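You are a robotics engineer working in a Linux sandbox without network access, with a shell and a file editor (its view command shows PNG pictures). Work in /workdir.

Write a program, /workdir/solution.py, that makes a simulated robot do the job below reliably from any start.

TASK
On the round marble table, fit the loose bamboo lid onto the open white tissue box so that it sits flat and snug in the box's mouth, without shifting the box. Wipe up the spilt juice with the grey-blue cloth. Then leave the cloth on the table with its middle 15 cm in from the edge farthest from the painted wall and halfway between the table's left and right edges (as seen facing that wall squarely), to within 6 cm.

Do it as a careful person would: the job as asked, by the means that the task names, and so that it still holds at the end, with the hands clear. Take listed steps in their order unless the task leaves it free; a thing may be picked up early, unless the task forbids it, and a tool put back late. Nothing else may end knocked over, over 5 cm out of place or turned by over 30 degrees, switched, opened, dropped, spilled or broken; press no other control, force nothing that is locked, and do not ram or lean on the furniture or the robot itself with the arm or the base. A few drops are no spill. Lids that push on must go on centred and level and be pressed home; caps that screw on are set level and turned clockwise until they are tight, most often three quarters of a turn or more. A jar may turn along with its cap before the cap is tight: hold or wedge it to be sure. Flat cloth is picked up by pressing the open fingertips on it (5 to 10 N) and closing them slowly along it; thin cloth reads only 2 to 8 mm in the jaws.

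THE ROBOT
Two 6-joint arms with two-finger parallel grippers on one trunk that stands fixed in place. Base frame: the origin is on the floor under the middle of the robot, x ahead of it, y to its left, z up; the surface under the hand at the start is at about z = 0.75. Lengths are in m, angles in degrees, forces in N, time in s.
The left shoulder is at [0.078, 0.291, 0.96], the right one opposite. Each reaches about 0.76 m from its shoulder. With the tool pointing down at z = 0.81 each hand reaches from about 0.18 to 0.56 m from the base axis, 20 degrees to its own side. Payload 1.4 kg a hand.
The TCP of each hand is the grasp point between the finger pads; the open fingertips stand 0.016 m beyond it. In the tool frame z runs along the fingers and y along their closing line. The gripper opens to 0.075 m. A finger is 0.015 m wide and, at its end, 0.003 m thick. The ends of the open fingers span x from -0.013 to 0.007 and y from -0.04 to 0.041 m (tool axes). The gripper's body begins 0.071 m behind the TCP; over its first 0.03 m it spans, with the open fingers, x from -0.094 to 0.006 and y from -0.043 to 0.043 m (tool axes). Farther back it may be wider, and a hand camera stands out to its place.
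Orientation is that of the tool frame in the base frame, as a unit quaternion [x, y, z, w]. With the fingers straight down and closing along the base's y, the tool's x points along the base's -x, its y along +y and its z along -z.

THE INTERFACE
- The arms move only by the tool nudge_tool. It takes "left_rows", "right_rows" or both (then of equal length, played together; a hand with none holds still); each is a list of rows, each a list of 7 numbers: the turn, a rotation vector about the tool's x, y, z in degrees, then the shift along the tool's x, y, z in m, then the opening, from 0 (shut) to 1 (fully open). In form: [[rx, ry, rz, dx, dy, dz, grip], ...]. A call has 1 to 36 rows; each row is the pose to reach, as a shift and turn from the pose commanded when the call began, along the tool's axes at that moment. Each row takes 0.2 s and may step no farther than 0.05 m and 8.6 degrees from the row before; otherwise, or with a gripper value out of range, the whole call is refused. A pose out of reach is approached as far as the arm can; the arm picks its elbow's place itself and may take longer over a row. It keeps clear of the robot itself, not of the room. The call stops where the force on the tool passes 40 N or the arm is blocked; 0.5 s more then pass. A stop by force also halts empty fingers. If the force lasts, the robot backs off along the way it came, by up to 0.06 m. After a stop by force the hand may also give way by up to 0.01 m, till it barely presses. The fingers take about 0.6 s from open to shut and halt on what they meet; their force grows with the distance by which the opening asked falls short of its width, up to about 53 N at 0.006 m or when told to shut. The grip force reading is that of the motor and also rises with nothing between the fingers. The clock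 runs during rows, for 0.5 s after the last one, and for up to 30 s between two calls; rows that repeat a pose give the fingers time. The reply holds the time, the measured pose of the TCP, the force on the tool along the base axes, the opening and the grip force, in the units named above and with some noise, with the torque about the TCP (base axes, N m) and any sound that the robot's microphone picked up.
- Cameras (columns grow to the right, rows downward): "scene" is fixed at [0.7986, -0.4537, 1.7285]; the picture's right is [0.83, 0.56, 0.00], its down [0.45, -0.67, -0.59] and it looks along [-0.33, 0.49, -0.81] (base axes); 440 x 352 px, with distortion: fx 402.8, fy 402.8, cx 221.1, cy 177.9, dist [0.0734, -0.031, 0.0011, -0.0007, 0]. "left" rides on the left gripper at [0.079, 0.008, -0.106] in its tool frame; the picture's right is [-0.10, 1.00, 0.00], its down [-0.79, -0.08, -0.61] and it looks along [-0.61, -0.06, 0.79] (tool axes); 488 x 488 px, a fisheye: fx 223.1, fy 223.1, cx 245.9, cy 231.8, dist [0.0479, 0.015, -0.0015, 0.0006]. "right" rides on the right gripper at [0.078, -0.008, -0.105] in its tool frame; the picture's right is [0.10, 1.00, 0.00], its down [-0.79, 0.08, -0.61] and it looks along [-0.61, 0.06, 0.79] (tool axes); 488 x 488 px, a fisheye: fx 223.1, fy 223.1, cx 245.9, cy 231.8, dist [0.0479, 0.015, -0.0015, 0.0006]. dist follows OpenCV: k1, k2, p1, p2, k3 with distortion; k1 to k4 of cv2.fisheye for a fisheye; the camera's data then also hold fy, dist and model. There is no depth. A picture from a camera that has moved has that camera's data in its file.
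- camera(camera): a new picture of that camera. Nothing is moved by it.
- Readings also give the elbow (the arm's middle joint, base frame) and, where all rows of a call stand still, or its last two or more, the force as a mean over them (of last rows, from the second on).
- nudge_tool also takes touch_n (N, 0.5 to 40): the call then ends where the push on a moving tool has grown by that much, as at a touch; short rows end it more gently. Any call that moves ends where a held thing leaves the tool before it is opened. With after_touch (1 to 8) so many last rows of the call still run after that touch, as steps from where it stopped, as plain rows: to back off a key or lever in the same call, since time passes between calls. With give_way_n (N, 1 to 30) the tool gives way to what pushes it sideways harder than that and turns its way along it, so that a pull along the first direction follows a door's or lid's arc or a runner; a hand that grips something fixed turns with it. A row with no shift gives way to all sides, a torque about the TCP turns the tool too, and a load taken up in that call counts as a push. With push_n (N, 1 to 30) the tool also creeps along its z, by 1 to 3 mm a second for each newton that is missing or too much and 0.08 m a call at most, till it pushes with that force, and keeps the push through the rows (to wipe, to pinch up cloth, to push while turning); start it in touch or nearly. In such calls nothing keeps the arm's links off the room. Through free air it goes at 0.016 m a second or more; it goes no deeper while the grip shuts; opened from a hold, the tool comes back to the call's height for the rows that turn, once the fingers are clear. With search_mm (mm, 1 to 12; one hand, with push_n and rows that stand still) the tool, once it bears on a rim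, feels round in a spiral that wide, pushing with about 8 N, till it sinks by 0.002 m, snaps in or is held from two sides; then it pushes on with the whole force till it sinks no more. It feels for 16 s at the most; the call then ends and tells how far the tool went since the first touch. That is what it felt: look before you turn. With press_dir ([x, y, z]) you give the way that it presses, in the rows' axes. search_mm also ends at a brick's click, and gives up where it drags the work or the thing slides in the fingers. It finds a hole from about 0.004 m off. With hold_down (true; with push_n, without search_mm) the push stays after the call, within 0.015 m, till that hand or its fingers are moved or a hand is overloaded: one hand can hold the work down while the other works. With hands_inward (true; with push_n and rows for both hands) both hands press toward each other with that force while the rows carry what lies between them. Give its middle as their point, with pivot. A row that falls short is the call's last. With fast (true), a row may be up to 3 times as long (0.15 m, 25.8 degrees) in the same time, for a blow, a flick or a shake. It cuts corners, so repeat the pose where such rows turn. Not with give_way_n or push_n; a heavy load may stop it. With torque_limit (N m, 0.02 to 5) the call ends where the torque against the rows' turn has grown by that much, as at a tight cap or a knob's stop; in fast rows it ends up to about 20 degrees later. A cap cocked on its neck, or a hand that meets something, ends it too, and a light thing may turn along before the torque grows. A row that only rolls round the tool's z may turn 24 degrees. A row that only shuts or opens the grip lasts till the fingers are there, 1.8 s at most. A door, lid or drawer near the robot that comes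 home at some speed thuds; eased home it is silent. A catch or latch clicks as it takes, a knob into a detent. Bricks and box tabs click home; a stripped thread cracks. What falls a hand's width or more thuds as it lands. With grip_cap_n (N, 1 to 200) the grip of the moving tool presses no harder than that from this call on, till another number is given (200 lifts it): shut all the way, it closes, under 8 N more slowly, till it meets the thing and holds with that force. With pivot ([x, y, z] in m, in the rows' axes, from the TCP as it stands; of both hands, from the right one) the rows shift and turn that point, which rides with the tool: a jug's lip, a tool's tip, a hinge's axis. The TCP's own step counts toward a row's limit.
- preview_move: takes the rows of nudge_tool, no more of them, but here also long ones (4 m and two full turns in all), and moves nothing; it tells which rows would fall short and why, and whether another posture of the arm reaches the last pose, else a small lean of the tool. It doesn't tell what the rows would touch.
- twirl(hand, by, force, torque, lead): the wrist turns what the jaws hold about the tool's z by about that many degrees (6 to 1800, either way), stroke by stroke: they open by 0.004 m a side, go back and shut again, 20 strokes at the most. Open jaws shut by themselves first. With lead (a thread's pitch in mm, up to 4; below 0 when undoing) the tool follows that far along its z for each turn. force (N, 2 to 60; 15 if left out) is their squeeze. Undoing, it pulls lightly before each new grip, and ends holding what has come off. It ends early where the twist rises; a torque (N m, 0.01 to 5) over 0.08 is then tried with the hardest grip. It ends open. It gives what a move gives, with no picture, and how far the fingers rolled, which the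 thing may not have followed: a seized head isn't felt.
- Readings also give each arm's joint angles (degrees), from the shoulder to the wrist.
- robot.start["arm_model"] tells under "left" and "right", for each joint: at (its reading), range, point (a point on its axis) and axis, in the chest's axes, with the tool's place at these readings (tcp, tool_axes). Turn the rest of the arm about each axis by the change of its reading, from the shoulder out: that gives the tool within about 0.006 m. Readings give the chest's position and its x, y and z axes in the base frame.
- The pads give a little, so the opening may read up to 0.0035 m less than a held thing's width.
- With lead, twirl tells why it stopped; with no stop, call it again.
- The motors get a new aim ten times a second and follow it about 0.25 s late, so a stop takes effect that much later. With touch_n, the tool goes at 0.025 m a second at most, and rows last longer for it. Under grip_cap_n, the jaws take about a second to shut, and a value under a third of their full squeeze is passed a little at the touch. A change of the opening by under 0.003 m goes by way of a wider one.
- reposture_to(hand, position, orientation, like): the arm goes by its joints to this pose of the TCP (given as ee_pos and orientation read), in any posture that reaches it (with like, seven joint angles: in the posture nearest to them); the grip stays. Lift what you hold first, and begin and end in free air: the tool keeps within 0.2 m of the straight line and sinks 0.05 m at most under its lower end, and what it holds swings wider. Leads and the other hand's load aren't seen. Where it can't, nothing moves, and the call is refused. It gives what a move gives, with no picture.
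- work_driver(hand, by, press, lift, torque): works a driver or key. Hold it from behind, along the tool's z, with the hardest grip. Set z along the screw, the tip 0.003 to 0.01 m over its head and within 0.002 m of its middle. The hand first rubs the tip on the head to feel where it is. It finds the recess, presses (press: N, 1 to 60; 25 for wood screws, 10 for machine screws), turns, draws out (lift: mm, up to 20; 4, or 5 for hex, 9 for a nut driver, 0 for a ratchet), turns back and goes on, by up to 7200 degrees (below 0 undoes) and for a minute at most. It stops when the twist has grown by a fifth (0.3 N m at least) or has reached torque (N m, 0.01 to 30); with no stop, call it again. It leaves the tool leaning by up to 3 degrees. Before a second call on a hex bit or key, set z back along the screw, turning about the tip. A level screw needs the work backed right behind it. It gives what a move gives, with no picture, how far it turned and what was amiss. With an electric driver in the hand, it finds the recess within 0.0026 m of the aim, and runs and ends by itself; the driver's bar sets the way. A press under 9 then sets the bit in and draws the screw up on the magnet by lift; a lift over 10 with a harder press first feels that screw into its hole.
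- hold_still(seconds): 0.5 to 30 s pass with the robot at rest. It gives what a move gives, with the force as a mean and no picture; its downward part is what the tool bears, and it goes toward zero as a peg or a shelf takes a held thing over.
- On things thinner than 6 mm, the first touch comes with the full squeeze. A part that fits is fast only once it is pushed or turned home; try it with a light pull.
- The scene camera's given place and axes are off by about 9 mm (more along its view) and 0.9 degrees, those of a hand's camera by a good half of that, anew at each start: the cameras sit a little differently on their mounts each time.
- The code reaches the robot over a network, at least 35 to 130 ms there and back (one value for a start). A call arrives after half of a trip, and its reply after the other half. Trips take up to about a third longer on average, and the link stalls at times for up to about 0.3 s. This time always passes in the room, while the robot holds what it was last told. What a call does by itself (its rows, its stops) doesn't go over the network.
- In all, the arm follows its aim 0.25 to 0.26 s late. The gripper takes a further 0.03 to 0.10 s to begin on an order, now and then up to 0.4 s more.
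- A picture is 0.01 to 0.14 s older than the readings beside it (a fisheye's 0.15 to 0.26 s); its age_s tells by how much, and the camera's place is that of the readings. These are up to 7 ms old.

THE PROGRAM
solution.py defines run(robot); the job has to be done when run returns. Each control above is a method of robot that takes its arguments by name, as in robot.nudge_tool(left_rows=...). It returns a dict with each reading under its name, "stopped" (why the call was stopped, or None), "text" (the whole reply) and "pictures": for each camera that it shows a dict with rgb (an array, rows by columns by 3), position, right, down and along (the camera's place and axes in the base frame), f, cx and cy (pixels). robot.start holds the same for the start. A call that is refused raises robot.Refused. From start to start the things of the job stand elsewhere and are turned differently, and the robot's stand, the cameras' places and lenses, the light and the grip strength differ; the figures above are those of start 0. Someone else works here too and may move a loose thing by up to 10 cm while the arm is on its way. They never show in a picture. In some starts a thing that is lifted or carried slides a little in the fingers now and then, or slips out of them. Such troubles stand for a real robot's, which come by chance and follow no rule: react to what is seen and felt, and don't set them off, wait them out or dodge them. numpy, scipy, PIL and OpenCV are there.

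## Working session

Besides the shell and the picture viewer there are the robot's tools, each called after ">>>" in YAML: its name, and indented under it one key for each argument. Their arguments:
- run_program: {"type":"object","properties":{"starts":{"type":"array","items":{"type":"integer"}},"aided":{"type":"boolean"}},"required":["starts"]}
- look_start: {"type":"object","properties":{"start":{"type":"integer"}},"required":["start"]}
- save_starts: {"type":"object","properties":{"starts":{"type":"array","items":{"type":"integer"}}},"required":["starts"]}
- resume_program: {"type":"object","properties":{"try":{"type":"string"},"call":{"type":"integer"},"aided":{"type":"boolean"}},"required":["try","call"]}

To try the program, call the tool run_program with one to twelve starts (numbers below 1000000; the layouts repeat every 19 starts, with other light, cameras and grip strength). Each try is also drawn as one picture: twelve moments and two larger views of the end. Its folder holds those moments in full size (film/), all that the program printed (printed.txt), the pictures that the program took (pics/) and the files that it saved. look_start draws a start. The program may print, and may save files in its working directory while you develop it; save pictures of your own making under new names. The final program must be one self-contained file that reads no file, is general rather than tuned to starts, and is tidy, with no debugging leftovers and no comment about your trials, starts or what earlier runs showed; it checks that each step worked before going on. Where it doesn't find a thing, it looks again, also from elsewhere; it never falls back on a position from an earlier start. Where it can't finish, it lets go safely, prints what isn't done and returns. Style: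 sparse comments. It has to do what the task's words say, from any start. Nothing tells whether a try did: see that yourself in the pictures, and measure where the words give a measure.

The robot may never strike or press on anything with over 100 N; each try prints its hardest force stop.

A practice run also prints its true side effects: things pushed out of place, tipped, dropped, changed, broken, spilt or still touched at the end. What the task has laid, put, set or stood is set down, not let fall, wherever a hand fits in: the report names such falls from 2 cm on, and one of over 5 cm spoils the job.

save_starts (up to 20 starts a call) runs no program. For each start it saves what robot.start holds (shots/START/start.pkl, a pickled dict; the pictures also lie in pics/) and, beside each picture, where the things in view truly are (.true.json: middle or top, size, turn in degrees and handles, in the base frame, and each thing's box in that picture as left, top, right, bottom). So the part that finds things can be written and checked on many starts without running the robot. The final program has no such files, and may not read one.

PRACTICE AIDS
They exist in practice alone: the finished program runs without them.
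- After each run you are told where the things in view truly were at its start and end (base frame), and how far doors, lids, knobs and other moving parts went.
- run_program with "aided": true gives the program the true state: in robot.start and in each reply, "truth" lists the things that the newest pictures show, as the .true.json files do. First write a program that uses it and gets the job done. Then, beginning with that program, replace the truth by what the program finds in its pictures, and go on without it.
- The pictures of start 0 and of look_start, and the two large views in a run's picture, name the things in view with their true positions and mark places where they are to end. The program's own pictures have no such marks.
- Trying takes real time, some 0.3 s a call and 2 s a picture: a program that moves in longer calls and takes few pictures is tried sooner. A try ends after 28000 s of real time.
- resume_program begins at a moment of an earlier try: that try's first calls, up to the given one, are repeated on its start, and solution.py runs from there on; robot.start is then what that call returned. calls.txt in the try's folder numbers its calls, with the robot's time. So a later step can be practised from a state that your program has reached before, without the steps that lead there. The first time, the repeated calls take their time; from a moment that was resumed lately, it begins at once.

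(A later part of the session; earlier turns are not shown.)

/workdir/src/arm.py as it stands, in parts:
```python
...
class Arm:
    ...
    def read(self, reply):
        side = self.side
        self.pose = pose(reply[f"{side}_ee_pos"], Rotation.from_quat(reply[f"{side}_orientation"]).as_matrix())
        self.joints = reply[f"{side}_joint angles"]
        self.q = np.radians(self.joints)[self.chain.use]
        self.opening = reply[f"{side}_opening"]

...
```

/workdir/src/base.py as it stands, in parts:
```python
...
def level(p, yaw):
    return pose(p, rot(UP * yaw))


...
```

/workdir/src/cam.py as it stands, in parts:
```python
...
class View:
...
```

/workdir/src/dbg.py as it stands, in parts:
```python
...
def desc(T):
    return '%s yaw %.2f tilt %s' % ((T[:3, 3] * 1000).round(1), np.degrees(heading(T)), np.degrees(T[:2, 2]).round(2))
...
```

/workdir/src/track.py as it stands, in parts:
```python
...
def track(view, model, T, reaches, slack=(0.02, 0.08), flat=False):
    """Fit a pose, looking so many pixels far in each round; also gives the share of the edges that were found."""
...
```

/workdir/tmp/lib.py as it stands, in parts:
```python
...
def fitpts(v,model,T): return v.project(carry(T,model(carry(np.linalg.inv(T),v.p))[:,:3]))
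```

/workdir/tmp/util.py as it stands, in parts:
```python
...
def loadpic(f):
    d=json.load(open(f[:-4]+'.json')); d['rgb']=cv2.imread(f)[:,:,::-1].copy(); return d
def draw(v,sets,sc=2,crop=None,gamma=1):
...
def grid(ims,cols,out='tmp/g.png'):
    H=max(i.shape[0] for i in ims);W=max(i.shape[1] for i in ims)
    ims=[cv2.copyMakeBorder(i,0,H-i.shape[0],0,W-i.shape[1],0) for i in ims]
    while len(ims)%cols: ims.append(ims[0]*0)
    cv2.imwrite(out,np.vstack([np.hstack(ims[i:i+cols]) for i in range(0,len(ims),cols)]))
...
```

```bash
cd /workdir; cat src/find.py src/arm.py
```

```text
# Finding things

CELL = 0.003


def pattern_grid():
    """Places on a grid a little larger than the lid."""
    return np.meshgrid(*[np.arange(-int(half / CELL), int(half / CELL) + 1) * CELL for half in (0.13, 0.08)])


def inside(length, width, radius):
    """Depth inside a rounded rectangle on the pattern's grid."""
    a, b = (np.abs(s) - size / 2 + radius for s, size in zip(pattern_grid(), (length, width)))
    return radius - np.hypot(np.maximum(a, 0), np.maximum(b, 0)) - np.minimum(np.maximum(a, b), 0)


def correlate(image, pattern):
    return cv2.filter2D(image.astype(np.float32), -1, pattern.astype(np.float32), borderType=cv2.BORDER_CONSTANT)


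def lid_match(t, seen, eye):
    outer = inside(LID["length"], LID["width"], LID["corner"])
    slot = inside(LID["slot"], LID["gap"], LID["gap"] / 2)
    pattern = ((outer > 0) & (slot < 0)) - 0.7 * ((outer < -0.003) & (outer > -0.016)) - 1.0 * (slot > 0.006)
    return correlate((2 * woody(t) - 1) * seen, pattern)


def box_match(t, seen, eye):
    """The rim's and the tissues' edges, each with its bright side, round a pale middle."""
    E = filled_box_edges(eye)
    E = E[E[:, 9] != ANY]
    places = E[:, :3] - (eye - E[:, :3]) * (E[:, 2:3] / (eye - E[:, :3])[:, 2:])
    rises = E[:, 6:8] * np.where(E[:, 9:10] == DARK, 1, -1)
    a, b = pattern_grid()
    bins = [np.r_[s, s[-1] + CELL] - CELL / 2 for s in (b[:, 0], a[0])]
    slopes = np.gradient(cv2.GaussianBlur(t[..., 2], (0, 0), 0.5))[::-1]
    score = 0
    for axis, sign in itertools.product((0, 1), (-1, 1)):
        slope = np.clip(sign * slopes[axis] - 0.7 * np.abs(slopes[1 - axis]), 0, None)
        edge = cv2.GaussianBlur(cv2.dilate(slope / (slope + 0.02) * seen, np.ones((2, 2))), (0, 0), 0.7)
        score += correlate(edge, np.histogram2d(places[:, 1], places[:, 0], bins, weights=sign * rises[:, axis] > 0.8)[0])
    middle = inside(BOX["length"], BOX["width"], BOX["corner"]) > 0
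    return score / len(E) - correlate((1 - stony(t * [1, 1, 0])) * seen, middle) / middle.sum()


def candidates(view, match, centre, radius, yaws, count):
    """The level poses near a point at which a pattern suits best."""
    found = []
    for yaw in yaws:
        frame = level(centre, yaw)
        t, seen, P = view.flatten(frame, radius + 0.13, CELL)
        score = match(t, seen, carry(np.linalg.inv(frame), view.p))
        score = np.where(np.linalg.norm(P - centre, axis=-1) < radius, score, -1e9)
        tops = np.argwhere(score == cv2.dilate(score, np.ones((7, 7))))
        found += [(score[i, j], P[i, j], yaw) for i, j in tops[np.argsort(-score[tuple(tops.T)])[:3]]]
    kept = []
    for _, p, yaw in sorted(found, key=lambda f: -f[0]):
        if len(kept) < count and all(np.linalg.norm(p - q) + 0.06 * abs(yaw - y) > 0.008 for q, y in kept):
            kept.append((p, yaw))
    return [level(p, yaw) for p, yaw in kept]


def yaws_about(yaw, spread=np.pi / 2):
    return yaw + np.arange(-spread, spread + 1e-6, np.radians(4))


def find_box(view, near, radius, yaws):
    """A hand's camera knows its own place less well than the fixed one, so its fits are left free to tilt."""
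    flat = not view.fisheye
    starts = [T for h in ([0] if flat else [0, -0.012, 0.012, -0.024, 0.024])
              for T in candidates(view, box_match, near + UP * h, radius, yaws, 16 if flat else 6)]
    T, share = best_fit(view, filled_box_edges, starts, (4, 3, 2) if flat else (10, 7, 4, 3), flat=flat)
    return track(view, box_edges, T, (3, 2), flat=flat)[0], share


def find_lid(view, near, radius, yaws, heights=(0,), slack=(0.02, 0.08)):
    flat, view = not view.fisheye, view.without_hands()
    starts = [T for h in heights for T in candidates(view, lid_match, near + UP * h, radius, yaws, 5)]
    return best_fit(view, lid_edges, starts, (4, 3, 2) if flat else (20, 14, 8, 4, 3), flat=flat, slack=slack)


def follow_lid(view, guess):
    """The lid near a guess; where it isn't, it may have tipped about its width or length."""
    view = view.without_hands()
    fit = best_fit(view, lid_edges, [guess], (20, 14, 8, 4, 3))
    if fit[1] < 0.75:
        tips = [(0, a, 0) for a in (-0.3, -0.15, 0, 0.15, 0.3, 0.5)] + [(a, 0, 0) for a in (-0.2, 0.2)]
        starts = [fit[0]] + [guess @ pose(UP * h, rot(tip)) for tip in tips for h in (-0.01, 0.01)]
        fit = best_fit(view, lid_edges, starts, (40, 25, 14, 8, 4, 3), slack=(0.03, 0.3))
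    return facing_like(fit[0], heading(guess)), fit[1]


def find_table(view):
    """The middle and radius of the marble top, or None."""
    t, seen, P = view.flatten(level([0.55, 0, TABLE_Z], 0), 0.75, 0.005)
    top = cv2.morphologyEx(((stony(t) > 0.5) & seen).astype(np.uint8), cv2.MORPH_OPEN, np.ones((5, 5)))
    outlines = cv2.findContours(top, cv2.RETR_EXTERNAL, cv2.CHAIN_APPROX_NONE)[0]
    if not outlines:
        return None
    x, y = max(outlines, key=cv2.contourArea)[:, 0].T
    xy = P[y, x, :2][cv2.erode(seen.astype(np.uint8), np.ones((5, 5)))[y, x] > 0]
    if len(xy) < 100:
        return None

    def circle(q):
        c = np.linalg.lstsq(np.c_[2 * q, np.ones(len(q))], np.sum(q * q, 1), rcond=None)[0]
        return c[:2], np.sqrt(abs(c[2] + c[:2] @ c[:2]))

    def on(centre, radius):
        return np.abs(np.linalg.norm(xy - centre, axis=1) - radius) < 0.008

    picks = np.random.default_rng(0).integers(len(xy), size=(300, 3))
    rim = max((on(*circle(xy[pick])) for pick in picks), key=np.sum)
    centre, radius = circle(xy[rim])
    round_enough = 0.25 < radius < 0.6 and rim.sum() * 0.0055 > 0.35 * 2 * np.pi * radius
    return (np.r_[centre, TABLE_Z], radius) if round_enough else None


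def patches(view, like, centre, radius):
    """The places of each patch of a colour on a level disc, largest first."""
    t, seen, P = view.flatten(level(centre, 0), radius, CELL)
    mask = (like(cv2.GaussianBlur(t, (0, 0), 0.7)) > 0.5) & seen & (np.linalg.norm(P - centre, axis=-1) < radius)
    count, label = cv2.connectedComponents(cv2.dilate(mask.astype(np.uint8), np.ones((3, 3))))
    return sorted((P[mask & (label == i)] for i in range(1, count)), key=len, reverse=True)


def find_cloth(view, near, radius):
    """The middle of the cloth, or None."""
    found = patches(view, cloth_like, np.r_[near[:2], CLOTH_Z], radius)
    return found[0].mean(0) if found and len(found[0]) > 500 else None


def find_wall(one, other, centre, radius):
    """The direction from the table to the upright painted plane on which two views agree, or None."""
    tints = [(tint(cv2.GaussianBlur(v.soft, (0, 0), 2.0)) - v.marble)[..., :2] * [2, 1] for v in (one, other)]
    painted = (np.linalg.norm(tints[0], axis=-1) > 0.4) & (one.soft.max(-1) > 40) & (one.seen > 0)
    if painted.sum() < 2000:
        return None
    busy = np.linalg.norm(np.gradient(tints[0], axis=(0, 1)), axis=(0, 3)) * painted
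    y, x = np.argwhere(busy > np.percentile(busy[painted], 60))[::13].T
    rays, colours = one.rays(np.c_[x, y]), tints[0][y, x]
    distances = np.arange(radius - 0.04, radius + 0.4, 0.008)

    def agreement(n):
        reach = (distances[:, None] + (centre - one.p) @ n) / np.maximum(rays @ n, 1e-3)
        uv = other.project(one.p + reach[..., None] * rays)
        miss = np.linalg.norm(sample(tints[1], uv) - colours, axis=-1)
        return np.mean(np.exp(-miss / 0.15) * sample(other.seen, uv) * (reach > 0) * (reach < 2), 1).max()

    angles = np.radians(np.arange(0, 360, 2.0))
    normals = np.c_[np.cos(angles), np.sin(angles), 0 * angles]
    scores = np.array([agreement(n) for n in normals])
    best = normals[scores.argmax()]
    return best if scores.max() > 1.4 * scores[normals @ best < np.cos(np.radians(25))].max() else None


# The arms

class Chain:
    def __init__(self, model, chest):
        self.use = [i for i, (lo, hi) in enumerate(model["range"]) if hi > lo]
        self.at = np.radians(model["at"])[self.use]
        self.lo, self.hi = (np.radians(model["range"])[self.use] + [0.02, -0.02]).T
        self.point = np.array(model["point"])[self.use] + chest
        self.axis = np.array(model["axis"])[self.use]
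        self.tool = pose(np.array(model["tcp"]) + chest, np.array(model["tool_axes"]).T)

    def forward(self, q):
        """The tool's pose, and a point on each joint's axis with its direction."""
        T, points, axes = np.eye(4), [], []
        for axis, point, turn in zip(self.axis, self.point, q - self.at):
            points.append(carry(T, point))
            axes.append(T[:3, :3] @ axis)
            R = rot(axis * turn)
            T = T @ pose(point - R @ point, R)
        return T @ self.tool, np.array(points), np.array(axes)

    def solve(self, target, q):
        """The joint angles that come nearest to a pose, and whether they reach it."""
        for _ in range(60):
            T, points, axes = self.forward(q)
            error = np.r_[(target - T)[:3, 3], 0.2 * rotvec(target[:3, :3] @ T[:3, :3].T)]
            if np.abs(error).max() < 2e-4:
                return q, True
            J = np.vstack([np.cross(axes, T[:3, 3] - points).T, 0.2 * axes.T])
            for _ in range(2):
                step = np.linalg.solve(J.T @ J + 2e-4 * np.eye(len(q)), J.T @ error)
                J[:, ((q <= self.lo) & (step < 0)) | ((q >= self.hi) & (step > 0))] = 0
            q = np.clip(q + step / max(1, np.abs(step).max() / 0.3), self.lo, self.hi)
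        return q, False


class Arm:
    def __init__(self, robot, side):
        self.robot, self.side = robot, side
        self.chain = Chain(robot.start["arm_model"][side], np.array(robot.start["chest position"]))
        self.read(robot.start)
        self.aim, self.sure, self.grip = self.pose, True, 1.0
        self.outward = 1 if side == "left" else -1

    def read(self, reply):
        side = self.side
        self.pose = pose(reply[f"{side}_ee_pos"], Rotation.from_quat(reply[f"{side}_orientation"]).as_matrix())
        self.joints = reply[f"{side}_joint angles"]
        self.q = np.radians(self.joints)[self.chain.use]
        self.opening = reply[f"{side}_opening"]

    def look(self):
        return View(self.robot.camera(camera=self.side)["pictures"][self.side])

    def reaches(self, *poses):
        return all(self.chain.solve(T, self.chain.at)[1] for T in poses)

    def holds(self, least):
        return self.grip == 0 and self.opening > least

    def move(self, *targets, step=0.03, grip=None, rest=1):
        """Straight lines through the targets; tells whether all of the way was made."""
        self.grip = self.grip if grip is None else grip
        path = [self.aim]
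        for T in targets:
            path += between(path[-1], T, step)
        path = (path[1:] or path) + [path[-1]] * rest
        for i in range(0, len(path), 36):
            steps = [np.linalg.inv(self.aim) @ T for T in path[i:i + 36]]
            rows = [np.r_[np.degrees(rotvec(D[:3, :3])), D[:3, 3], self.grip].tolist() for D in steps]
            reply = self.robot.nudge_tool(**{f"{self.side}_rows": rows})
            self.read(reply)
            self.aim = path[i + len(rows) - 1]
            if reply["stopped"] or "out of reach" in reply["text"]:
                self.aim, self.sure = self.pose, False
                return False
        return True

    def go(self, T, **options):
        """A straight line where the arm can keep to one, else by the joints to the nearest pose that it reaches."""
        path = between(self.aim, T, 0.04)
        if not self.reaches(*path):
            start = self.chain.solve(self.aim, self.q)[0]
            end = self.chain.solve(T, self.chain.at)[0]
            path = [self.chain.forward(q)[0] for q in np.linspace(start, end, len(path) + 1)[1:]]
            return self.move(*path, **options)
        return self.move(T, **options)

    def travel(self, T, **options):
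        """Through free air. After a stop the commanded pose is unknown, so it is set anew first."""
        if not self.sure:
            here = self.chain.forward(np.clip(self.q, self.chain.lo, self.chain.hi))[0]
            try:
                self.read(self.robot.reposture_to(hand=self.side, position=here[:3, 3].tolist(), like=list(self.joints),
                                                  orientation=Rotation.from_matrix(here[:3, :3]).as_quat().tolist()))
                self.aim, self.sure = here, True
            except self.robot.Refused:
                pass
        return self.go(T, **options)

    def rise(self, z, **options):
        return self.aim[2, 3] >= z or self.go(at_height(self.aim, z), **options)

    def press(self, lag):
        """Sink till something bears the tool; the soft joints press harder the more the command lies below it."""
        for _ in range(12):
            z = self.pose[2, 3]
            if not self.move(at_height(self.aim, z - lag), step=0.006) or z - self.pose[2, 3] < 0.001:
                return

    def park(self):
        self.rise(RIM_Z + 0.09)
        self.travel(pose([0.24, 0.42 if self.side == "left" else -0.22, 1.02], tool_axes(0, 0)))

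    def lookouts(self):
        for x, y, yaw, lean in ((0.4, 0.2, 0.4, 0.4), (0.33, 0.3, 0.0, 0.1), (0.5, 0.2, 0.9, 0.7)):
            yield pose([x, y * self.outward, 1.02], tool_axes(-yaw * self.outward, lean))
```

```bash
cd /workdir; cat src/job.py src/dbg.py; cat tmp/lib.py tmp/util.py tmp/a.py
```

```text
# The job

class Job:
    def __init__(self, robot):
        self.robot = robot
        self.left, self.right = Arm(robot, "left"), Arm(robot, "right")
        self.scene_fix = np.eye(4)
        self.centre = self.radius = None
        self.box = self.seen_box = None      # in the base frame, and as the watching camera sees it
        self.good_grip = self.picked_at = None
        self.seat_view = None

    def scene(self):
        return View(self.robot.camera(camera="scene")["pictures"]["scene"]).moved(self.scene_fix)

    def search(self, what, find, arms):
        """Look with the fixed camera, again with the arms out of the way, then from several places with the hands."""
        def views():
            yield self.scene()
            for arm in arms:
                arm.park()
            yield self.scene()
            for arm in arms:
                for spot in arm.lookouts():
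                    arm.travel(spot)
                    yield arm.look()
                arm.park()

        for view in views():
            found = find(view)
            if found is not None:
                return found
        raise GiveUp(f"{what} wasn't found")

    # The lid

    def fit_lid(self):
        self.centre, self.radius = self.search("the table", find_table, (self.right, self.left))
        self.watch_box()
        for _ in range(8):
            lid = self.search("the lid", self.spot_lid, (self.left,))
            if not self.is_seated(lid):
                held = self.pick_lid(lid)
                if held is not None and self.seat_lid(held):
                    self.left.move(grip=0.83, rest=4)
                    self.left.move(shifted(self.left.aim, UP * 0.045), step=0.008)
                elif self.left.holds(0.02):
                    self.put_lid_back()
                self.left.park()
            view = self.right.look()
            seen, share = follow_lid(view, self.seen_box @ pose(UP * LID["plate"]))
            if share > 0.6 and self.is_seated(self.box @ np.linalg.inv(self.seen_box) @ seen):
                self.seat_view = view.moved(np.linalg.inv(seen))
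                return
        raise GiveUp("the lid wouldn't go into the mouth")

    def is_seated(self, lid):
        """Lying on the rim, the lid's plug would hold one corner or more 5 mm higher than this."""
        heights = lid_corners(lid)[:, 2] - RIM_Z - LID["plate"]
        return -0.004 < heights.min() and heights.max() < 0.0028 and apart(lid, self.box)[0] < 0.02

    def watch_box(self):
        """Set the right hand's camera beside the box, first from afar, and measure the box in it."""
        def spot(view):
            T, share = find_box(view, np.r_[self.centre[:2], RIM_Z], self.radius - 0.04, yaws_about(0))
            return T if share > 0.55 else None

        arm = self.right
        for _ in range(3):
            T = self.search("the box", spot, (self.right,))
            self.box = facing_like(level([*T[:2, 3], RIM_Z], heading(T)), bearing(self.left, T[:3, 3]))
            for distance in (0.33, 0.24, 0.24):
                arm.travel(self.viewpoint(distance), grip=0)
                before = self.box
                if not self.measure_box(arm.look()):
                    break
                if distance < 0.3 and apart(before, self.box)[0] < 0.02:
                    return
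            arm.park()
        raise GiveUp("the box couldn't be made out from the hand")

    def viewpoint(self, distance):
        """Beside the box's far half and pointing past its end, to leave room for the other hand."""
        options = itertools.product(range(5), range(5), (0, -1, 1, -2))
        for farther, flatter, aside in sorted(options, key=lambda o: o[0] + 0.8 * o[1] + 3 * abs(o[2])):
            around = np.radians(-68 + 15 * aside)
            eye = np.r_[(distance + 0.02 * farther) * np.array([np.cos(around), np.sin(around)]), 0.16]
            R = tool_axes(around + np.radians(160), np.radians(35 + 5 * flatter))
            T = self.box @ pose(eye - R @ HAND_CAMERA, R)
            if self.right.reaches(T):
                return T
        raise GiveUp("the box is out of reach")

    def measure_box(self, view):
        for radius, spread in ((0.12, 0.14), (0.18, 0.7)):
            seen, share = find_box(view, self.box[:3, 3], radius, yaws_about(heading(self.box), spread))
            if share > 0.55:
                hand = self.right.pose[:3, 3]
                upright = level([0, 0, 0], heading(seen))[:3, :3] @ seen[:3, :3].T
                self.seen_box = seen
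                self.box = level([*(hand + upright @ (seen[:3, 3] - hand))[:2], RIM_Z], heading(seen))
                return True
        return False

    def spot_lid(self, view):
        """The lid on the table or, once it has been lifted, on or against the box; else None."""
        near = np.r_[self.centre[:2], TABLE_Z + LID["height"]]
        if self.picked_at is not None:
            side = self.right.look().moved(self.box @ np.linalg.inv(self.seen_box))
            T, share = find_lid(side, self.box[:3, 3], 0.18, yaws_about(0), (0.012, -0.02, -0.045), (0.03, 0.4))
            if share > 0.65 and T[2, 3] > near[2] + 0.015:
                return T
        T, share = find_lid(view, near, self.radius, yaws_about(0))
        if share < 0.8:
            box, box_share = find_box(view, self.box[:3, 3], 0.1, yaws_about(heading(self.box), 0.14))
            if box_share > 0.5:
                T, share = find_lid(view.without(box_outline(box)), near, self.radius, yaws_about(0))
        return level([*T[:2, 3], near[2]], heading(T)) if share > 0.6 else None

    def plan_grip(self, lid):
        """One finger in the slot, one at a long edge. Gives the lid's pose, facing as gripped, and the tool's in it."""
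        options = []
        for half, side, lean in itertools.product((0, 1), (-1, 1), (30, 35, 40, 45)):
            T = lid @ level([0, 0, 0], half * np.pi)
            grip = pose([-0.035, side * 0.04, 0.004], tool_axes(0, np.radians(lean)))
            room = clearance(T @ grip, self.box) if T[2, 3] < TABLE_Z + 0.03 else 1.0
            if room > 0.003 and np.cos(heading(T) - bearing(self.left, T[:3, 3])) > -0.3:
                options.append((lean + 4 * side + 1500 * max(0.0, 0.025 - room), T, grip))
        options.sort(key=lambda option: option[0])
        for spare in (0.012, 0.0, -0.012):
            for _, T, grip in options:
                over_box = shifted(self.box @ grip, [spare, 0, 0])
                if self.left.reaches(T @ grip, over_box, shifted(over_box, UP * 0.065)):
                    return T, grip
        raise GiveUp("the lid can't be reached where it lies")

    def pick_lid(self, lid):
        """Lift the lid; gives its pose in the tool's frame, or None."""
        arm = self.left
        on_table = lid[2, 3] < TABLE_Z + 0.025
        for _ in range(4):
            lid, grip = self.plan_grip(lid)
            above = max(TABLE_Z + 0.14, lid[2, 3] + 0.09)
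            arm.rise(above)
            arm.travel(at_height(lid @ grip, above), grip=1.0)
            view = arm.look()
            seen, share = (find_lid(view, lid[:3, 3], 0.18, yaws_about(heading(lid))) if on_table
                           else follow_lid(view, lid))
            if share < 0.55:
                return None
            seen = facing_like(seen, heading(lid))
            far, turned = apart(seen, lid)
            lid = level([*seen[:2, 3], lid[2, 3]], heading(seen)) if on_table else seen
            if far > 0.04 or turned > 0.25:
                continue
            if not on_table:
                grip = pose(UP * 0.003) @ at_height(grip, self.good_grip[2, 3])
            seen = self.straddle(seen, grip, on_table)
            if seen is not None:
                break
        else:
            return None
        arm.move(grip=0, rest=5)
        held = self.lid_in_hand(np.linalg.inv(arm.pose) @ seen) if 0.04 < arm.opening < 0.052 else None
        if held is None:
            arm.move(grip=1.0, rest=3)
            return None
        if on_table:
            self.good_grip, self.picked_at = np.linalg.inv(held), arm.pose
        lifted = arm.rise(RIM_Z + 0.08, step=0.02)
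        return self.lid_in_hand(held) if lifted and arm.holds(0.02) else None

    def straddle(self, seen, grip, on_table):
        """Lower the open fingers round the strip beside the slot; gives the lid as then seen, or None."""
        arm = self.left
        for height in (0.04, 0.0) if on_table else (0.04, 0.02, 0.0, 0.0):
            target = shifted(seen @ grip, UP * height)
            if height < 0.04:
                target = moved_as(arm.aim, arm.pose, target)
            if on_table:
                target = at_height(target, TABLE_Z + 0.016 + height)
            if not arm.go(target, step=0.012):
                return None
            if on_table and height == 0:
                arm.press(0.011)
            before = seen
            seen, share = follow_lid(arm.look(), seen)
            if share < 0.55 or apart(seen, before)[0] > 0.02:
                return None
        miss = (np.linalg.inv(seen) @ arm.pose - grip)[:3, 3]
        low = arm.pose[2, 3] < TABLE_Z + 0.027 if on_table else miss[2] < 0.005
        return seen if low and abs(miss[0]) < 0.02 and abs(miss[1]) < 0.012 else None

    def lid_in_hand(self, guess):
        arm = self.left
        seen, share = follow_lid(arm.look(), arm.pose @ guess)
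        return np.linalg.inv(arm.pose) @ seen if share > 0.5 else None

    def lid_over_box(self, guess):
        """The held lid's pose in the box's frame, or None. The box is measured anew if it has been moved."""
        view = self.right.look()
        seen, share = follow_lid(view, self.seen_box @ guess)
        if share < 0.65:
            near = (self.seen_box @ guess)[:3, 3]
            seen, share = find_lid(view, near, 0.08, yaws_about(heading(self.box), 0.35), (-0.02, 0, 0.02))
        if share < 0.55:
            return None
        relative = facing_like(np.linalg.inv(self.seen_box) @ seen, 0)
        if relative[2, 3] > 0.045:
            view = view.without(lid_outline(seen))
            box, share = track(view, filled_box_edges, self.seen_box, (4, 3))
            if share < 0.5 or apart(box, self.seen_box)[0] > 0.003:
                if not self.measure_box(view):
                    return None
                relative = facing_like(np.linalg.inv(self.seen_box) @ seen, 0)
        return relative

    def seat_lid(self, held):
        """Line the lid up over the mouth and lower it; tells whether it sits there, still held."""
        arm = self.left
        guess = pose(UP * 0.07)
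        arm.travel(self.box @ guess @ np.linalg.inv(held), step=0.025)
        run_up = self.run_up(self.box @ pose(UP * 0.02) @ np.linalg.inv(held))
        bias, slack, lowered = np.zeros(3), 0.0012, 0
        for _ in range(30):
            now = self.lid_over_box(guess) if arm.holds(0.02) else None
            if now is None or lowered > 5:
                return False
            miss = lid_corners(now) - lid_corners(pose(bias + UP * now[2, 3]))
            error = max(np.abs(miss[:, :2]).max(), np.abs(miss[:, 2]).max() / 1.5)
            if error < slack and now[2, 3] < 0.03:
                arm.move(shifted(arm.aim, -UP * (now[2, 3] - LID["plate"] + 0.005)), step=0.004)
                now = self.lid_over_box(at_height(now, LID["plate"] + 0.002)) if arm.holds(0.02) else None
                if now is None:
                    return False
                if self.is_seated(self.box @ now):
                    arm.move(shifted(arm.aim, -UP * 0.005), step=0.003)
                    return True
                # The side that stays high rests on the rim, so the lid has to go the other way.
                downhill = now[:3, 2] * [1, 1, 0]
                bias += 0.0015 * downhill / max(np.linalg.norm(downhill), 0.01)
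                slack, lowered = 0.0012, lowered + 1
                arm.move(shifted(arm.aim, UP * 0.07), step=0.01)
                guess = pose(UP * 0.06)
                continue
            slack += 0.0002 * (now[2, 3] < 0.03)
            guess = pose(bias + UP * np.clip(0.02 + error, 0.022, 0.055))
            target = self.box @ guess @ np.linalg.inv(self.box @ now) @ arm.aim
            q = arm.chain.solve(target, arm.q)[0]
            start = arm.chain.forward(np.clip(q + run_up, arm.chain.lo, arm.chain.hi))[0]
            if not (arm.go(start, step=0.02, rest=0) and arm.go(target, step=0.004)):
                arm.rise(RIM_Z + 0.08)
                guess = np.linalg.inv(self.box) @ arm.pose @ held
        return False

    def run_up(self, T):
        """Joint offsets from which to come down on a pose, so that friction holds each joint back alike each time."""
        chain = self.left.chain
        q = chain.solve(T, self.left.q)[0]
        up = chain.solve(shifted(T, UP * 0.025), q)[0] - q
        return np.where(up < 0, -1, 1) * np.maximum(np.abs(up), np.radians([0.8, 2.0, 2.0, 1.5, 1.2, 1.2]))

    def put_lid_back(self):
        arm = self.left
        arm.rise(RIM_Z + 0.08)
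        arm.travel(at_height(self.picked_at, RIM_Z + 0.08))
        arm.go(shifted(self.picked_at, UP * 0.01), step=0.015)
        arm.press(0.008)
        arm.move(grip=1.0, rest=3)

    # The cloth

    def survey(self):
        """With the lid's place known from the hands, true up the fixed camera; then find the spill and the wall."""
        def lidded_box(view):
            T, share = find_lid(view, self.box[:3, 3] + UP * LID["plate"], 0.12, yaws_about(heading(self.box), 0.3))
            return (view, T) if share > 0.55 else None

        def wall(view):
            found = lidded_box(view)
            return found and find_wall(view, self.seat_view.moved(found[1]), self.centre, self.radius)

        def spill(view):
            lid = lidded_box(view)
            view = view.without(box_outline(lid[1])) if lid else view
            found = patches(view, juice_like, self.centre, self.radius - 0.015)
            return found[0] if found and len(found[0]) > 40 else None

        arms = (self.right, self.left)
        self.right.park()
        view, lid = self.search("the closed box", lidded_box, arms)
        if not view.fisheye:
            a, b = (d / np.linalg.norm(d) for d in (lid[:3, 3] - view.p, self.box[:3, 3] + UP * LID["plate"] - view.p))
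            R = rot(np.cross(a, b))
            self.scene_fix = pose(view.p - R @ view.p, R)
        self.centre, self.radius = self.search("the table", find_table, arms)
        self.goal = self.centre - (self.radius - CLOTH_INSET) * self.search("the painted wall", wall, arms)
        self.spill = self.search("the spill", spill, arms)

    def spot_cloth(self):
        return self.search("the cloth", lambda view: find_cloth(view, self.centre, self.radius + 0.03), (self.right,))

    def cloth_axes(self, cloth):
        spots = (cloth, self.spill.mean(0), self.goal)
        for lean, yaw in itertools.product((0.0, 0.25, 0.5), (0.3, -0.2, 0.8, -0.7)):
            poses = [pose([*p[:2], z], tool_axes(yaw, lean)) for p in spots for z in (TABLE_Z + 0.02, TABLE_Z + 0.15)]
            if min(clearance(T, self.box) for T in poses) > 0.02 and self.right.reaches(*poses):
                return tool_axes(yaw, lean)
        raise GiveUp("the cloth can't be reached where it lies")

    def take_cloth(self):
        """Pinch the cloth at its middle and raise it a little."""
        arm, cloth = self.right, None
        for attempt in range(8):
            if cloth is None:
                arm.move(grip=1.0, rest=2)
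                arm.park()
                cloth = self.spot_cloth()
            R = self.cloth_axes(cloth)
            arm.rise(TABLE_Z + 0.15)
            for height in (0.15, 0.075):
                arm.travel(pose([*cloth[:2], TABLE_Z + height], R), grip=1.0)
                before, cloth = cloth, find_cloth(arm.look(), cloth, 0.25)
                if cloth is None or np.linalg.norm(cloth - before) > 0.04:
                    break
            else:
                arm.move(pose([*cloth[:2], TABLE_Z + 0.025], R), step=0.012)
                arm.press(0.018 + 0.001 * attempt)
                for grip in (0.8, 0.6, 0.4, 0.2, 0):
                    arm.move(grip=grip, rest=1 + 2 * (grip == 0))
                arm.move(shifted(arm.aim, UP * 0.035), step=0.01)
                if arm.holds(0.0015):
                    return
                cloth = None
        raise GiveUp("the cloth couldn't be picked up")

    def slide_cloth(self, *spots, lift=0.045, step=0.02):
        """Carry the cloth so low that it stays spread; tells whether it is still held."""
        arm = self.right
        z = arm.aim[2, 3] if lift is None else TABLE_Z + lift
        made = arm.move(at_height(arm.aim, z), *(pose([*p[:2], z], arm.aim[:3, :3]) for p in spots), step=step)
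        return made and arm.holds(0.0015)

    def wipe(self):
        arm, juice, rounds = self.right, self.spill, 0
        for _ in range(10):
            if not arm.holds(0.0015):
                self.take_cloth()
            middle = juice.mean(0)
            if not self.slide_cloth(middle, lift=0.06):
                continue
            arm.press(0.018)
            if not self.slide_cloth(*self.strokes(juice), middle, lift=None, step=0.015):
                continue
            inward = self.centre - self.spill.mean(0)
            aside = self.spill.mean(0) + 0.2 * rot(UP * 0.7) @ inward / np.linalg.norm(inward)
            if not self.slide_cloth(aside, lift=None):
                continue
            rounds += 1
            left_over = self.juice_left()
            if left_over is not None and not len(left_over) and rounds > 1:
                return
            juice = self.spill if left_over is None else np.r_[self.spill, left_over]
        raise GiveUp("juice is left on the table")

    def strokes(self, juice):
        """To and fro over the juice, keeping the fingers on the table."""
        middle = juice.mean(0)
        half = np.linalg.norm(juice - middle, axis=1).max()
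        along = self.right.aim[:3, 1] * [1, 1, 0]
        across = np.cross(UP, along)
        lanes = np.linspace(-1, 1, 2 + int(half / 0.02)) * 0.8 * half
        for k, lane in enumerate(lanes):
            for end in (-1, 1)[::1 - 2 * (k % 2)]:
                out = middle + lane * across + end * (half + 0.025) * along - self.centre
                yield self.centre + out * min(1.0, (self.radius - 0.04) / np.linalg.norm(out))

    def juice_left(self):
        """The places round the spill that still show juice, or None if no camera sees the bare table there."""
        middle = self.spill.mean(0)
        half = np.linalg.norm(self.spill - middle, axis=1).max()
        for look in (self.scene, self.right.look):
            view = look()
            t, seen, P = view.flatten(level(middle, 0), half, CELL)
            shown = seen & ((stony(t) + juice_like(t) > 0.4) | (t[..., 2] > 0.2))
            if shown[np.linalg.norm(P - middle, axis=-1) < half].mean() > 0.9:
                found = [p for p in patches(view, juice_like, middle, half + 0.06)
                         if len(p) > 1 and np.linalg.norm(p - self.centre, axis=1).max() < self.radius - 0.015]
                return np.concatenate(found) if found else np.zeros((0, 3))
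        return None

    def leave_cloth(self):
        arm, offset = self.right, np.zeros(3)
        for attempt in range(5):
            if not arm.holds(0.0015):
                self.take_cloth()
            carried = self.slide_cloth(self.goal + offset)
            self.drop_off_cloth()
            miss = (self.goal - self.spot_cloth()) * [1, 1, 0]
            if np.linalg.norm(miss) < (0.03 if attempt < 3 else 0.045):
                return np.linalg.norm(miss)
            if carried:
                offset += 0.5 * miss * min(1.0, 0.05 / np.linalg.norm(miss))
        raise GiveUp("the cloth doesn't lie at its place")

    def drop_off_cloth(self):
        arm = self.right
        if arm.holds(0.0015):
            arm.press(0.011)
        arm.move(grip=1.0, rest=4)
        arm.park()

    def let_go(self):
        if self.left.holds(0.02):
            self.put_lid_back()
        self.left.park()
        self.drop_off_cloth()


def bearing(arm, p):
    d = p - arm.chain.point[0]
    return np.arctan2(d[1], d[0])


def moved_as(T, start, end):
    """A pose shifted and turned as much as it takes to get from the start to the end."""
    return pose(T[:3, 3] + (end - start)[:3, 3], end[:3, :3] @ start[:3, :3].T @ T[:3, :3])


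def lid_corners(T):
    return carry(T, [(a * LID["length"] / 2, b * LID["width"] / 2, 0) for a in (-1, 1) for b in (-1, 1)])


def run(robot):
    job = Job(robot)
    to_do = ["fit the lid", "wipe up the juice", "leave the cloth at its place"]
    try:
        job.fit_lid()
        to_do.pop(0)
        job.survey()
        job.wipe()
        to_do.pop(0)
        miss = job.leave_cloth()
        print(f"Done: the lid is seated, the juice is gone and the cloth lies {100 * miss:.1f} cm from its place.")
    except (GiveUp, robot.Refused) as reason:
        print(f"Stopped, as {reason}. Not done: {'; '.join(to_do)}.")
        job.let_go()


np.set_printoptions(precision=4, suppress=True, linewidth=200)
SHOW = ['bamboo lid', 'tissue box']
def desc(T):
    return '%s yaw %.2f tilt %s' % ((T[:3, 3] * 1000).round(1), np.degrees(heading(T)), np.degrees(T[:2, 2]).round(2))
def fmt(x):
    if isinstance(x, np.ndarray):
        return desc(x) if x.shape == (4, 4) else str(x.round(4)) if x.size < 7 else 'n=%d %s' % (len(x), x.mean(0).round(3))
    if isinstance(x, (tuple, list)): return '(' + ', '.join(fmt(y) for y in x) + ')'
    if isinstance(x, float): return '%.3f' % x
    if isinstance(x, View): return 'view'
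    return str(x)
def _log(owner, name):
    f = getattr(owner, name) if owner else globals()[name]
    def g(*a, **k):
        r = f(*a, **k); print('   ', name, fmt(r)); return r
    setattr(owner, name, g) if owner else globals().__setitem__(name, g)
for _n in 'find_box find_lid follow_lid find_table find_cloth find_wall'.split(): _log(None, _n)
for _n in [n for n in 'lid_over_box pick_lid straddle seat_lid spot_lid juice_left is_seated plan_grip viewpoint take_cloth'.split() if hasattr(Job, n)]: _log(Job, _n)
class Spy:
    def __init__(self, robot): self.r, self.n = robot, 0
    def __getattr__(self, name):
        f = getattr(self.r, name)
        if name not in ('nudge_tool', 'camera', 'reposture_to', 'hold_still'): return f
        def g(**k):
            r = f(**k); self.n += 1
            if name == 'camera':
                print('#%d look' % self.n, k['camera'], *['%s %s y%s t%s %s' % (t['name'][:5], t['centre'], t.get('yaw'), t.get('tilt'), t.get('foot_top_z', t.get('top_z'))) for t in r.get('truth', []) if t['name'] in SHOW])
            else:
                s = k.get('hand') or ('left' if 'left_rows' in k else 'right')
                extra = [l for l in r['text'].split('\n') if not l.startswith(('left_', 'right_', 'chest', 'time')) and 'joints allow' not in l and l.strip()]
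                print('#%d t%.0f' % (self.n, r['time']), name[0], s[0], np.array(r[s + '_ee_pos']), 'F', r.get(s + '_mean force', r[s + '_contact_force']), 'op', r[s + '_opening'], r['stopped'] or '', ' | '.join(extra)[:300])
            return r
        return g
_survey = Job.survey
def survey(self):
    SHOW[:] = ['microfibre cloth']; _survey(self); print('    SURVEY box', desc(self.box), 'centre', self.centre, self.radius, 'goal', self.goal, 'spill', fmt(self.spill))
Job.survey = survey
_run = run
def run(robot):
    _run(Spy(robot))
for _f in ['src/base.py','src/cam.py','src/track.py','src/find.py','src/arm.py','src/job.py','tmp/util.py']: exec(open(_f).read())
_vi=View.__init__
def _init(self,p): _vi(self,p); self.rgb=p['rgb']
View.__init__=_init
def fitpts(v,model,T): return v.project(carry(T,model(carry(np.linalg.inv(T),v.p))[:,:3]))
import json,glob,pickle,sys,os
import numpy as np,cv2
np.set_printoptions(precision=4,suppress=True,linewidth=200)
def loadpic(f):
    d=json.load(open(f[:-4]+'.json')); d['rgb']=cv2.imread(f)[:,:,::-1].copy(); return d
def draw(v,sets,sc=2,crop=None,gamma=1):
    im=cv2.resize(v.rgb[:,:,::-1],None,fx=sc,fy=sc,interpolation=cv2.INTER_CUBIC)
    if gamma!=1: im=(255*(im/255.)**gamma).astype(np.uint8)
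    im=np.ascontiguousarray(im)
    for uv,col in sets:
        for x,y in (np.asarray(uv)+0.5)*sc-0.5:
            if abs(x)<1e4 and abs(y)<1e4: cv2.circle(im,(int(round(x*4)),int(round(y*4))),3,col,-1,cv2.LINE_AA,2)
    if crop is not None:
        x0,y0,x1,y1=[max(0,int(c*sc)) for c in crop]; im=im[y0:y1,x0:x1]
    return im
def grid(ims,cols,out='tmp/g.png'):
    H=max(i.shape[0] for i in ims);W=max(i.shape[1] for i in ims)
    ims=[cv2.copyMakeBorder(i,0,H-i.shape[0],0,W-i.shape[1],0) for i in ims]
    while len(ims)%cols: ims.append(ims[0]*0)
    cv2.imwrite(out,np.vstack([np.hstack(ims[i:i+cols]) for i in range(0,len(ims),cols)]))
def truth(i):
    T={}
    for c in ['scene','left','right']:
        for t in json.load(open(f'shots/{i}/pics/000_{c}.true.json'))['things']: T[t['name']]=t
    m=T.get('mouth') or T.get('tissue stack'); c=m.get('top') or m['centre']
    T.setdefault('tissue box',dict(centre=[c[0],c[1],0.791],yaw=m['yaw']))
    return T
def showfit(v,sc=2,crop=None,gamma=0.8):
    l=v.last; good=l['w']>0.1
    return draw(v,[(l['uv'][good],(0,255,0)),(l['uv'][~good],(0,0,255))],sc,crop,gamma)
def yawdeg(T): return np.degrees(np.arctan2(T[1,0],T[0,0]))
def desc(T): 
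    return '%s yaw %.2f tilt %s'%(T[:3,3].round(4),yawdeg(T),np.degrees(T[:2,2]).round(2))

def err(T,t):
    return '(%4.0f %4.0f %5.1f)'%(*((T[:2,3]-t['centre'][:2])*1000),(np.degrees(heading(T))-t['yaw']+90)%180-90)
exec(open('tmp/lib.py').read())
import time
for i in range(19):
    v=View(loadpic(f'shots/{i}/pics/000_scene.png')); tr=truth(i)
    c,r=find_table(v); t0=time.time()
    C=candidates(v,box_match,c+UP*.082,r-.04,yaws_about(0),16)
    b,s=find_box(v,c+UP*.082,r-.04,yaws_about(0))
    print(i,[round(apart(facing_like(T,-.7),facing_like(b,-.7))[0]*1000) for T in C[:6]],err(b,tr['tissue box']),round(s,2),round(time.time()-t0,1))
for d,c,n in [('014_start6',[.665,.043],9),('014_start11',[.595,.113],9),('011_start0',[.63,.148],3)]:
  for f in sorted(glob.glob(f'runs/{d}/pics/*right.png'))[1:n]:
    v=View(loadpic(f)); t0=time.time()
    B,s=find_box(v,np.r_[c,.832],.12,yaws_about(-np.pi/4,.14)); t1=time.time()
    C=[candidates(v,box_match,np.r_[c,.832+h],.12,yaws_about(-np.pi/4,.14),1)[0] for h in(0,-.012,.012,-.024,.024)]
    print(f[5:],desc(B),round(s,2),round(t1-t0,1),[round(np.linalg.norm(v.project(T[:3,3])-v.project(B[:3,3]))) for T in C])
```

```bash
cd /workdir; ls runs/014_start11/pics | head -40; cat runs/014_start11/printed.txt | cut -c1-260 | head -40
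cat > tmp/b.py <<'E'
exec(open('tmp/lib.py').read())
ims=[]
for f in ['runs/014_start11/pics/005_right.png','runs/014_start11/pics/007_right.png']:
    if not os.path.exists(f): print('no',f); continue
    v=View(loadpic(f))
    B0=level([.598,.1075,.824],np.radians(-46.7))
    T,s=track(v,filled_box_edges,B0,(20,14,10,7,4,3))
    print(desc(T),s, v.marble)
    ims.append(draw(v,[],1.6))
    ims.append(draw(v,[(fitpts(v,filled_box_edges,B0),(0,0,255)),(fitpts(v,filled_box_edges,T),(0,255,0))],1.6))
grid(ims,2)
E
python tmp/b.py
```

```text
000_left.json
000_left.png
000_right.json
000_right.png
000_scene.json
000_scene.png
001_scene.json
001_scene.png
002_scene.json
002_scene.png
005_right.json
005_right.png
007_right.json
007_right.png
010_scene.json
010_scene.png
013_right.json
013_right.png
015_right.json
015_right.png
018_scene.json
018_scene.png
021_right.json
021_right.png
023_right.json
023_right.png
#1 look scene bambo [0.411, 0.286, 0.756] y-28.0 t0 [0.75, 0.763] tissu [0.595, 0.113, 0.791] y-45.0 t0 [0.75, 0.832]
    find_table ([0.5533 0.0116 0.75  ], 0.387)
#2 look scene bambo [0.411, 0.286, 0.756] y-28.0 t0 [0.75, 0.763] tissu [0.595, 0.113, 0.791] y-45.0 t0 [0.75, 0.832]
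    find_box ([609.5  89.7 832. ] yaw -44.83 tilt [0. 0.], 0.653)
    viewpoint [ 566.8 -122.4  950.5] yaw -132.83 tilt [22.34 24.1 ]
#3 t5 n r [ 0.5639 -0.1233  0.9538] F [-6.6, -0.9, -1.9] op 0.0  
#4 look right bambo [0.411, 0.286, 0.756] y-28.0 t0 [0.75, 0.763] tissu [0.595, 0.113, 0.791] y-45.0 t0 [0.75, 0.832]
    find_box ([598.3 107.9 823.9] yaw -46.84 tilt [1.72 0.88], 0.668)
    viewpoint [592.1 -16.7 961.6] yaw -134.84 tilt [25.97 26.12]
#5 t8 n r [ 0.5893 -0.0184  0.9489] F [9.0, 4.1, 1.6] op 0.0  
#6 look right bambo [0.411, 0.286, 0.756] y-28.0 t0 [0.75, 0.763] tissu [0.595, 0.113, 0.791] y-45.0 t0 [0.75, 0.832]
    find_box ([584.6  44.  836.4] yaw -48.86 tilt [1.77 4.42], 0.422)
    find_box ([581.6  48.3 838.7] yaw -51.19 tilt [-2.32  4.7 ], 0.410)
#7 t15 n r [ 0.2405 -0.2177  1.0201] F [2.0, 0.4, 0.6] op 0.0  
#8 look scene bambo [0.411, 0.286, 0.756] y-28.0 t0 [0.75, 0.763] tissu [0.595, 0.113, 0.791] y-45.0 t0 [0.75, 0.832]
    find_box ([609.7  89.8 832. ] yaw -44.69 tilt [0. 0.], 0.655)
    viewpoint [ 567.5 -122.4  950.5] yaw -132.69 tilt [22.28 24.16]
#9 t20 n r [ 0.5637 -0.1228  0.9541] F [-3.2, -0.6, -0.6] op 0.0  
#10 look right bambo [0.411, 0.286, 0.756] y-28.0 t0 [0.75, 0.763] tissu [0.595, 0.113, 0.791] y-45.0 t0 [0.75, 0.832]
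    find_box ([598.  107.5 824. ] yaw -46.67 tilt [1.86 0.82], 0.670)
    viewpoint [592.5 -17.3 961.6] yaw -134.67 tilt [25.89 26.19]
#11 t23 n r [ 0.5899 -0.0211  0.9519] F [10.0, 3.5, 2.4] op 0.0  
#12 look right bambo [0.411, 0.286, 0.756] y-28.0 t0 [0.75, 0.763] tissu [0.595, 0.113, 0.791] y-45.0 t0 [0.75, 0.832]
    find_box ([563.6  84.1 803.8] yaw -45.80 tilt [-4.5  -7.11], 0.433)
    find_box ([564.4  84.9 802.3] yaw -45.70 tilt [-4.89 -7.6 ], 0.432)
#13 t29 n r [ 0.2411 -0.2177  1.0185] F [2.0, 0.7, 0.9] op 0.0  
#14 look scene bambo [0.411, 0.286, 0.756] y-28.0 t0 [0.75, 0.763] tissu [0.595, 0.113, 0.791] y-45.0 t0 [0.75, 0.832]
    find_box ([609.7  89.8 832. ] yaw -44.67 tilt [0. 0.], 0.653)
    viewpoint [ 567.6 -122.4  950.5] yaw -132.67 tilt [22.27 24.16]
#15 t35 n r [ 0.5625 -0.1243  0.9535] F [-7.1, -0.9, -2.5] op 0.0  
#16 look right bambo [0.411, 0.286, 0.756] y-28.0 t0 [0.75, 0.763] tissu [0.595, 0.113, 0.791] y-45.0 t0 [0.75, 0.832]
    find_box ([598.3 107.7 824.4] yaw -46.80 tilt [1.73 0.73], 0.654)
    viewpoint [592.2 -17.2 961.6] yaw -134.80 tilt [25.95 26.13]
#17 t37 n r [ 0.5905 -0.0181  0.9585] F [-2.6, -1.5, -0.5] op 0.0  
#18 look right bambo [0.411, 0.286, 0.756] y-28.0 t0 [0.75, 0.763] tissu [0.595, 0.113, 0.791] y-45.0 t0 [0.75, 0.832]
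    find_box ([566.9  72.  832. ] yaw -55.55 tilt [-9.16  7.51], 0.486)
    find_box ([574.3  45.8 846.3] yaw -53.61 tilt [-5.02  7.49], 0.415)
#19 t44 n r [ 0.2387 -0.2209  1.0146] F [-1.8, 0.1, -4.1] op 0.0  
Stopped, as the box couldn't be made out from the hand. Not done: fit the lid; wipe up the juice; leave the cloth at its place.
#20 t47 n l [0.2388 0.4212 1.0184] F [-0.7, 0.2, 0.1] op 0.0753  
[0.5987 0.1079 0.8232] yaw -46.69 tilt [2.09 1.15] 0.6739425368257852 [0.188  0.5345 5.1154]
[0.608  0.1313 0.8114] yaw -46.01 tilt [9.31 6.25] 0.31045199574599036 [0.191  0.5463 5.0095]
```

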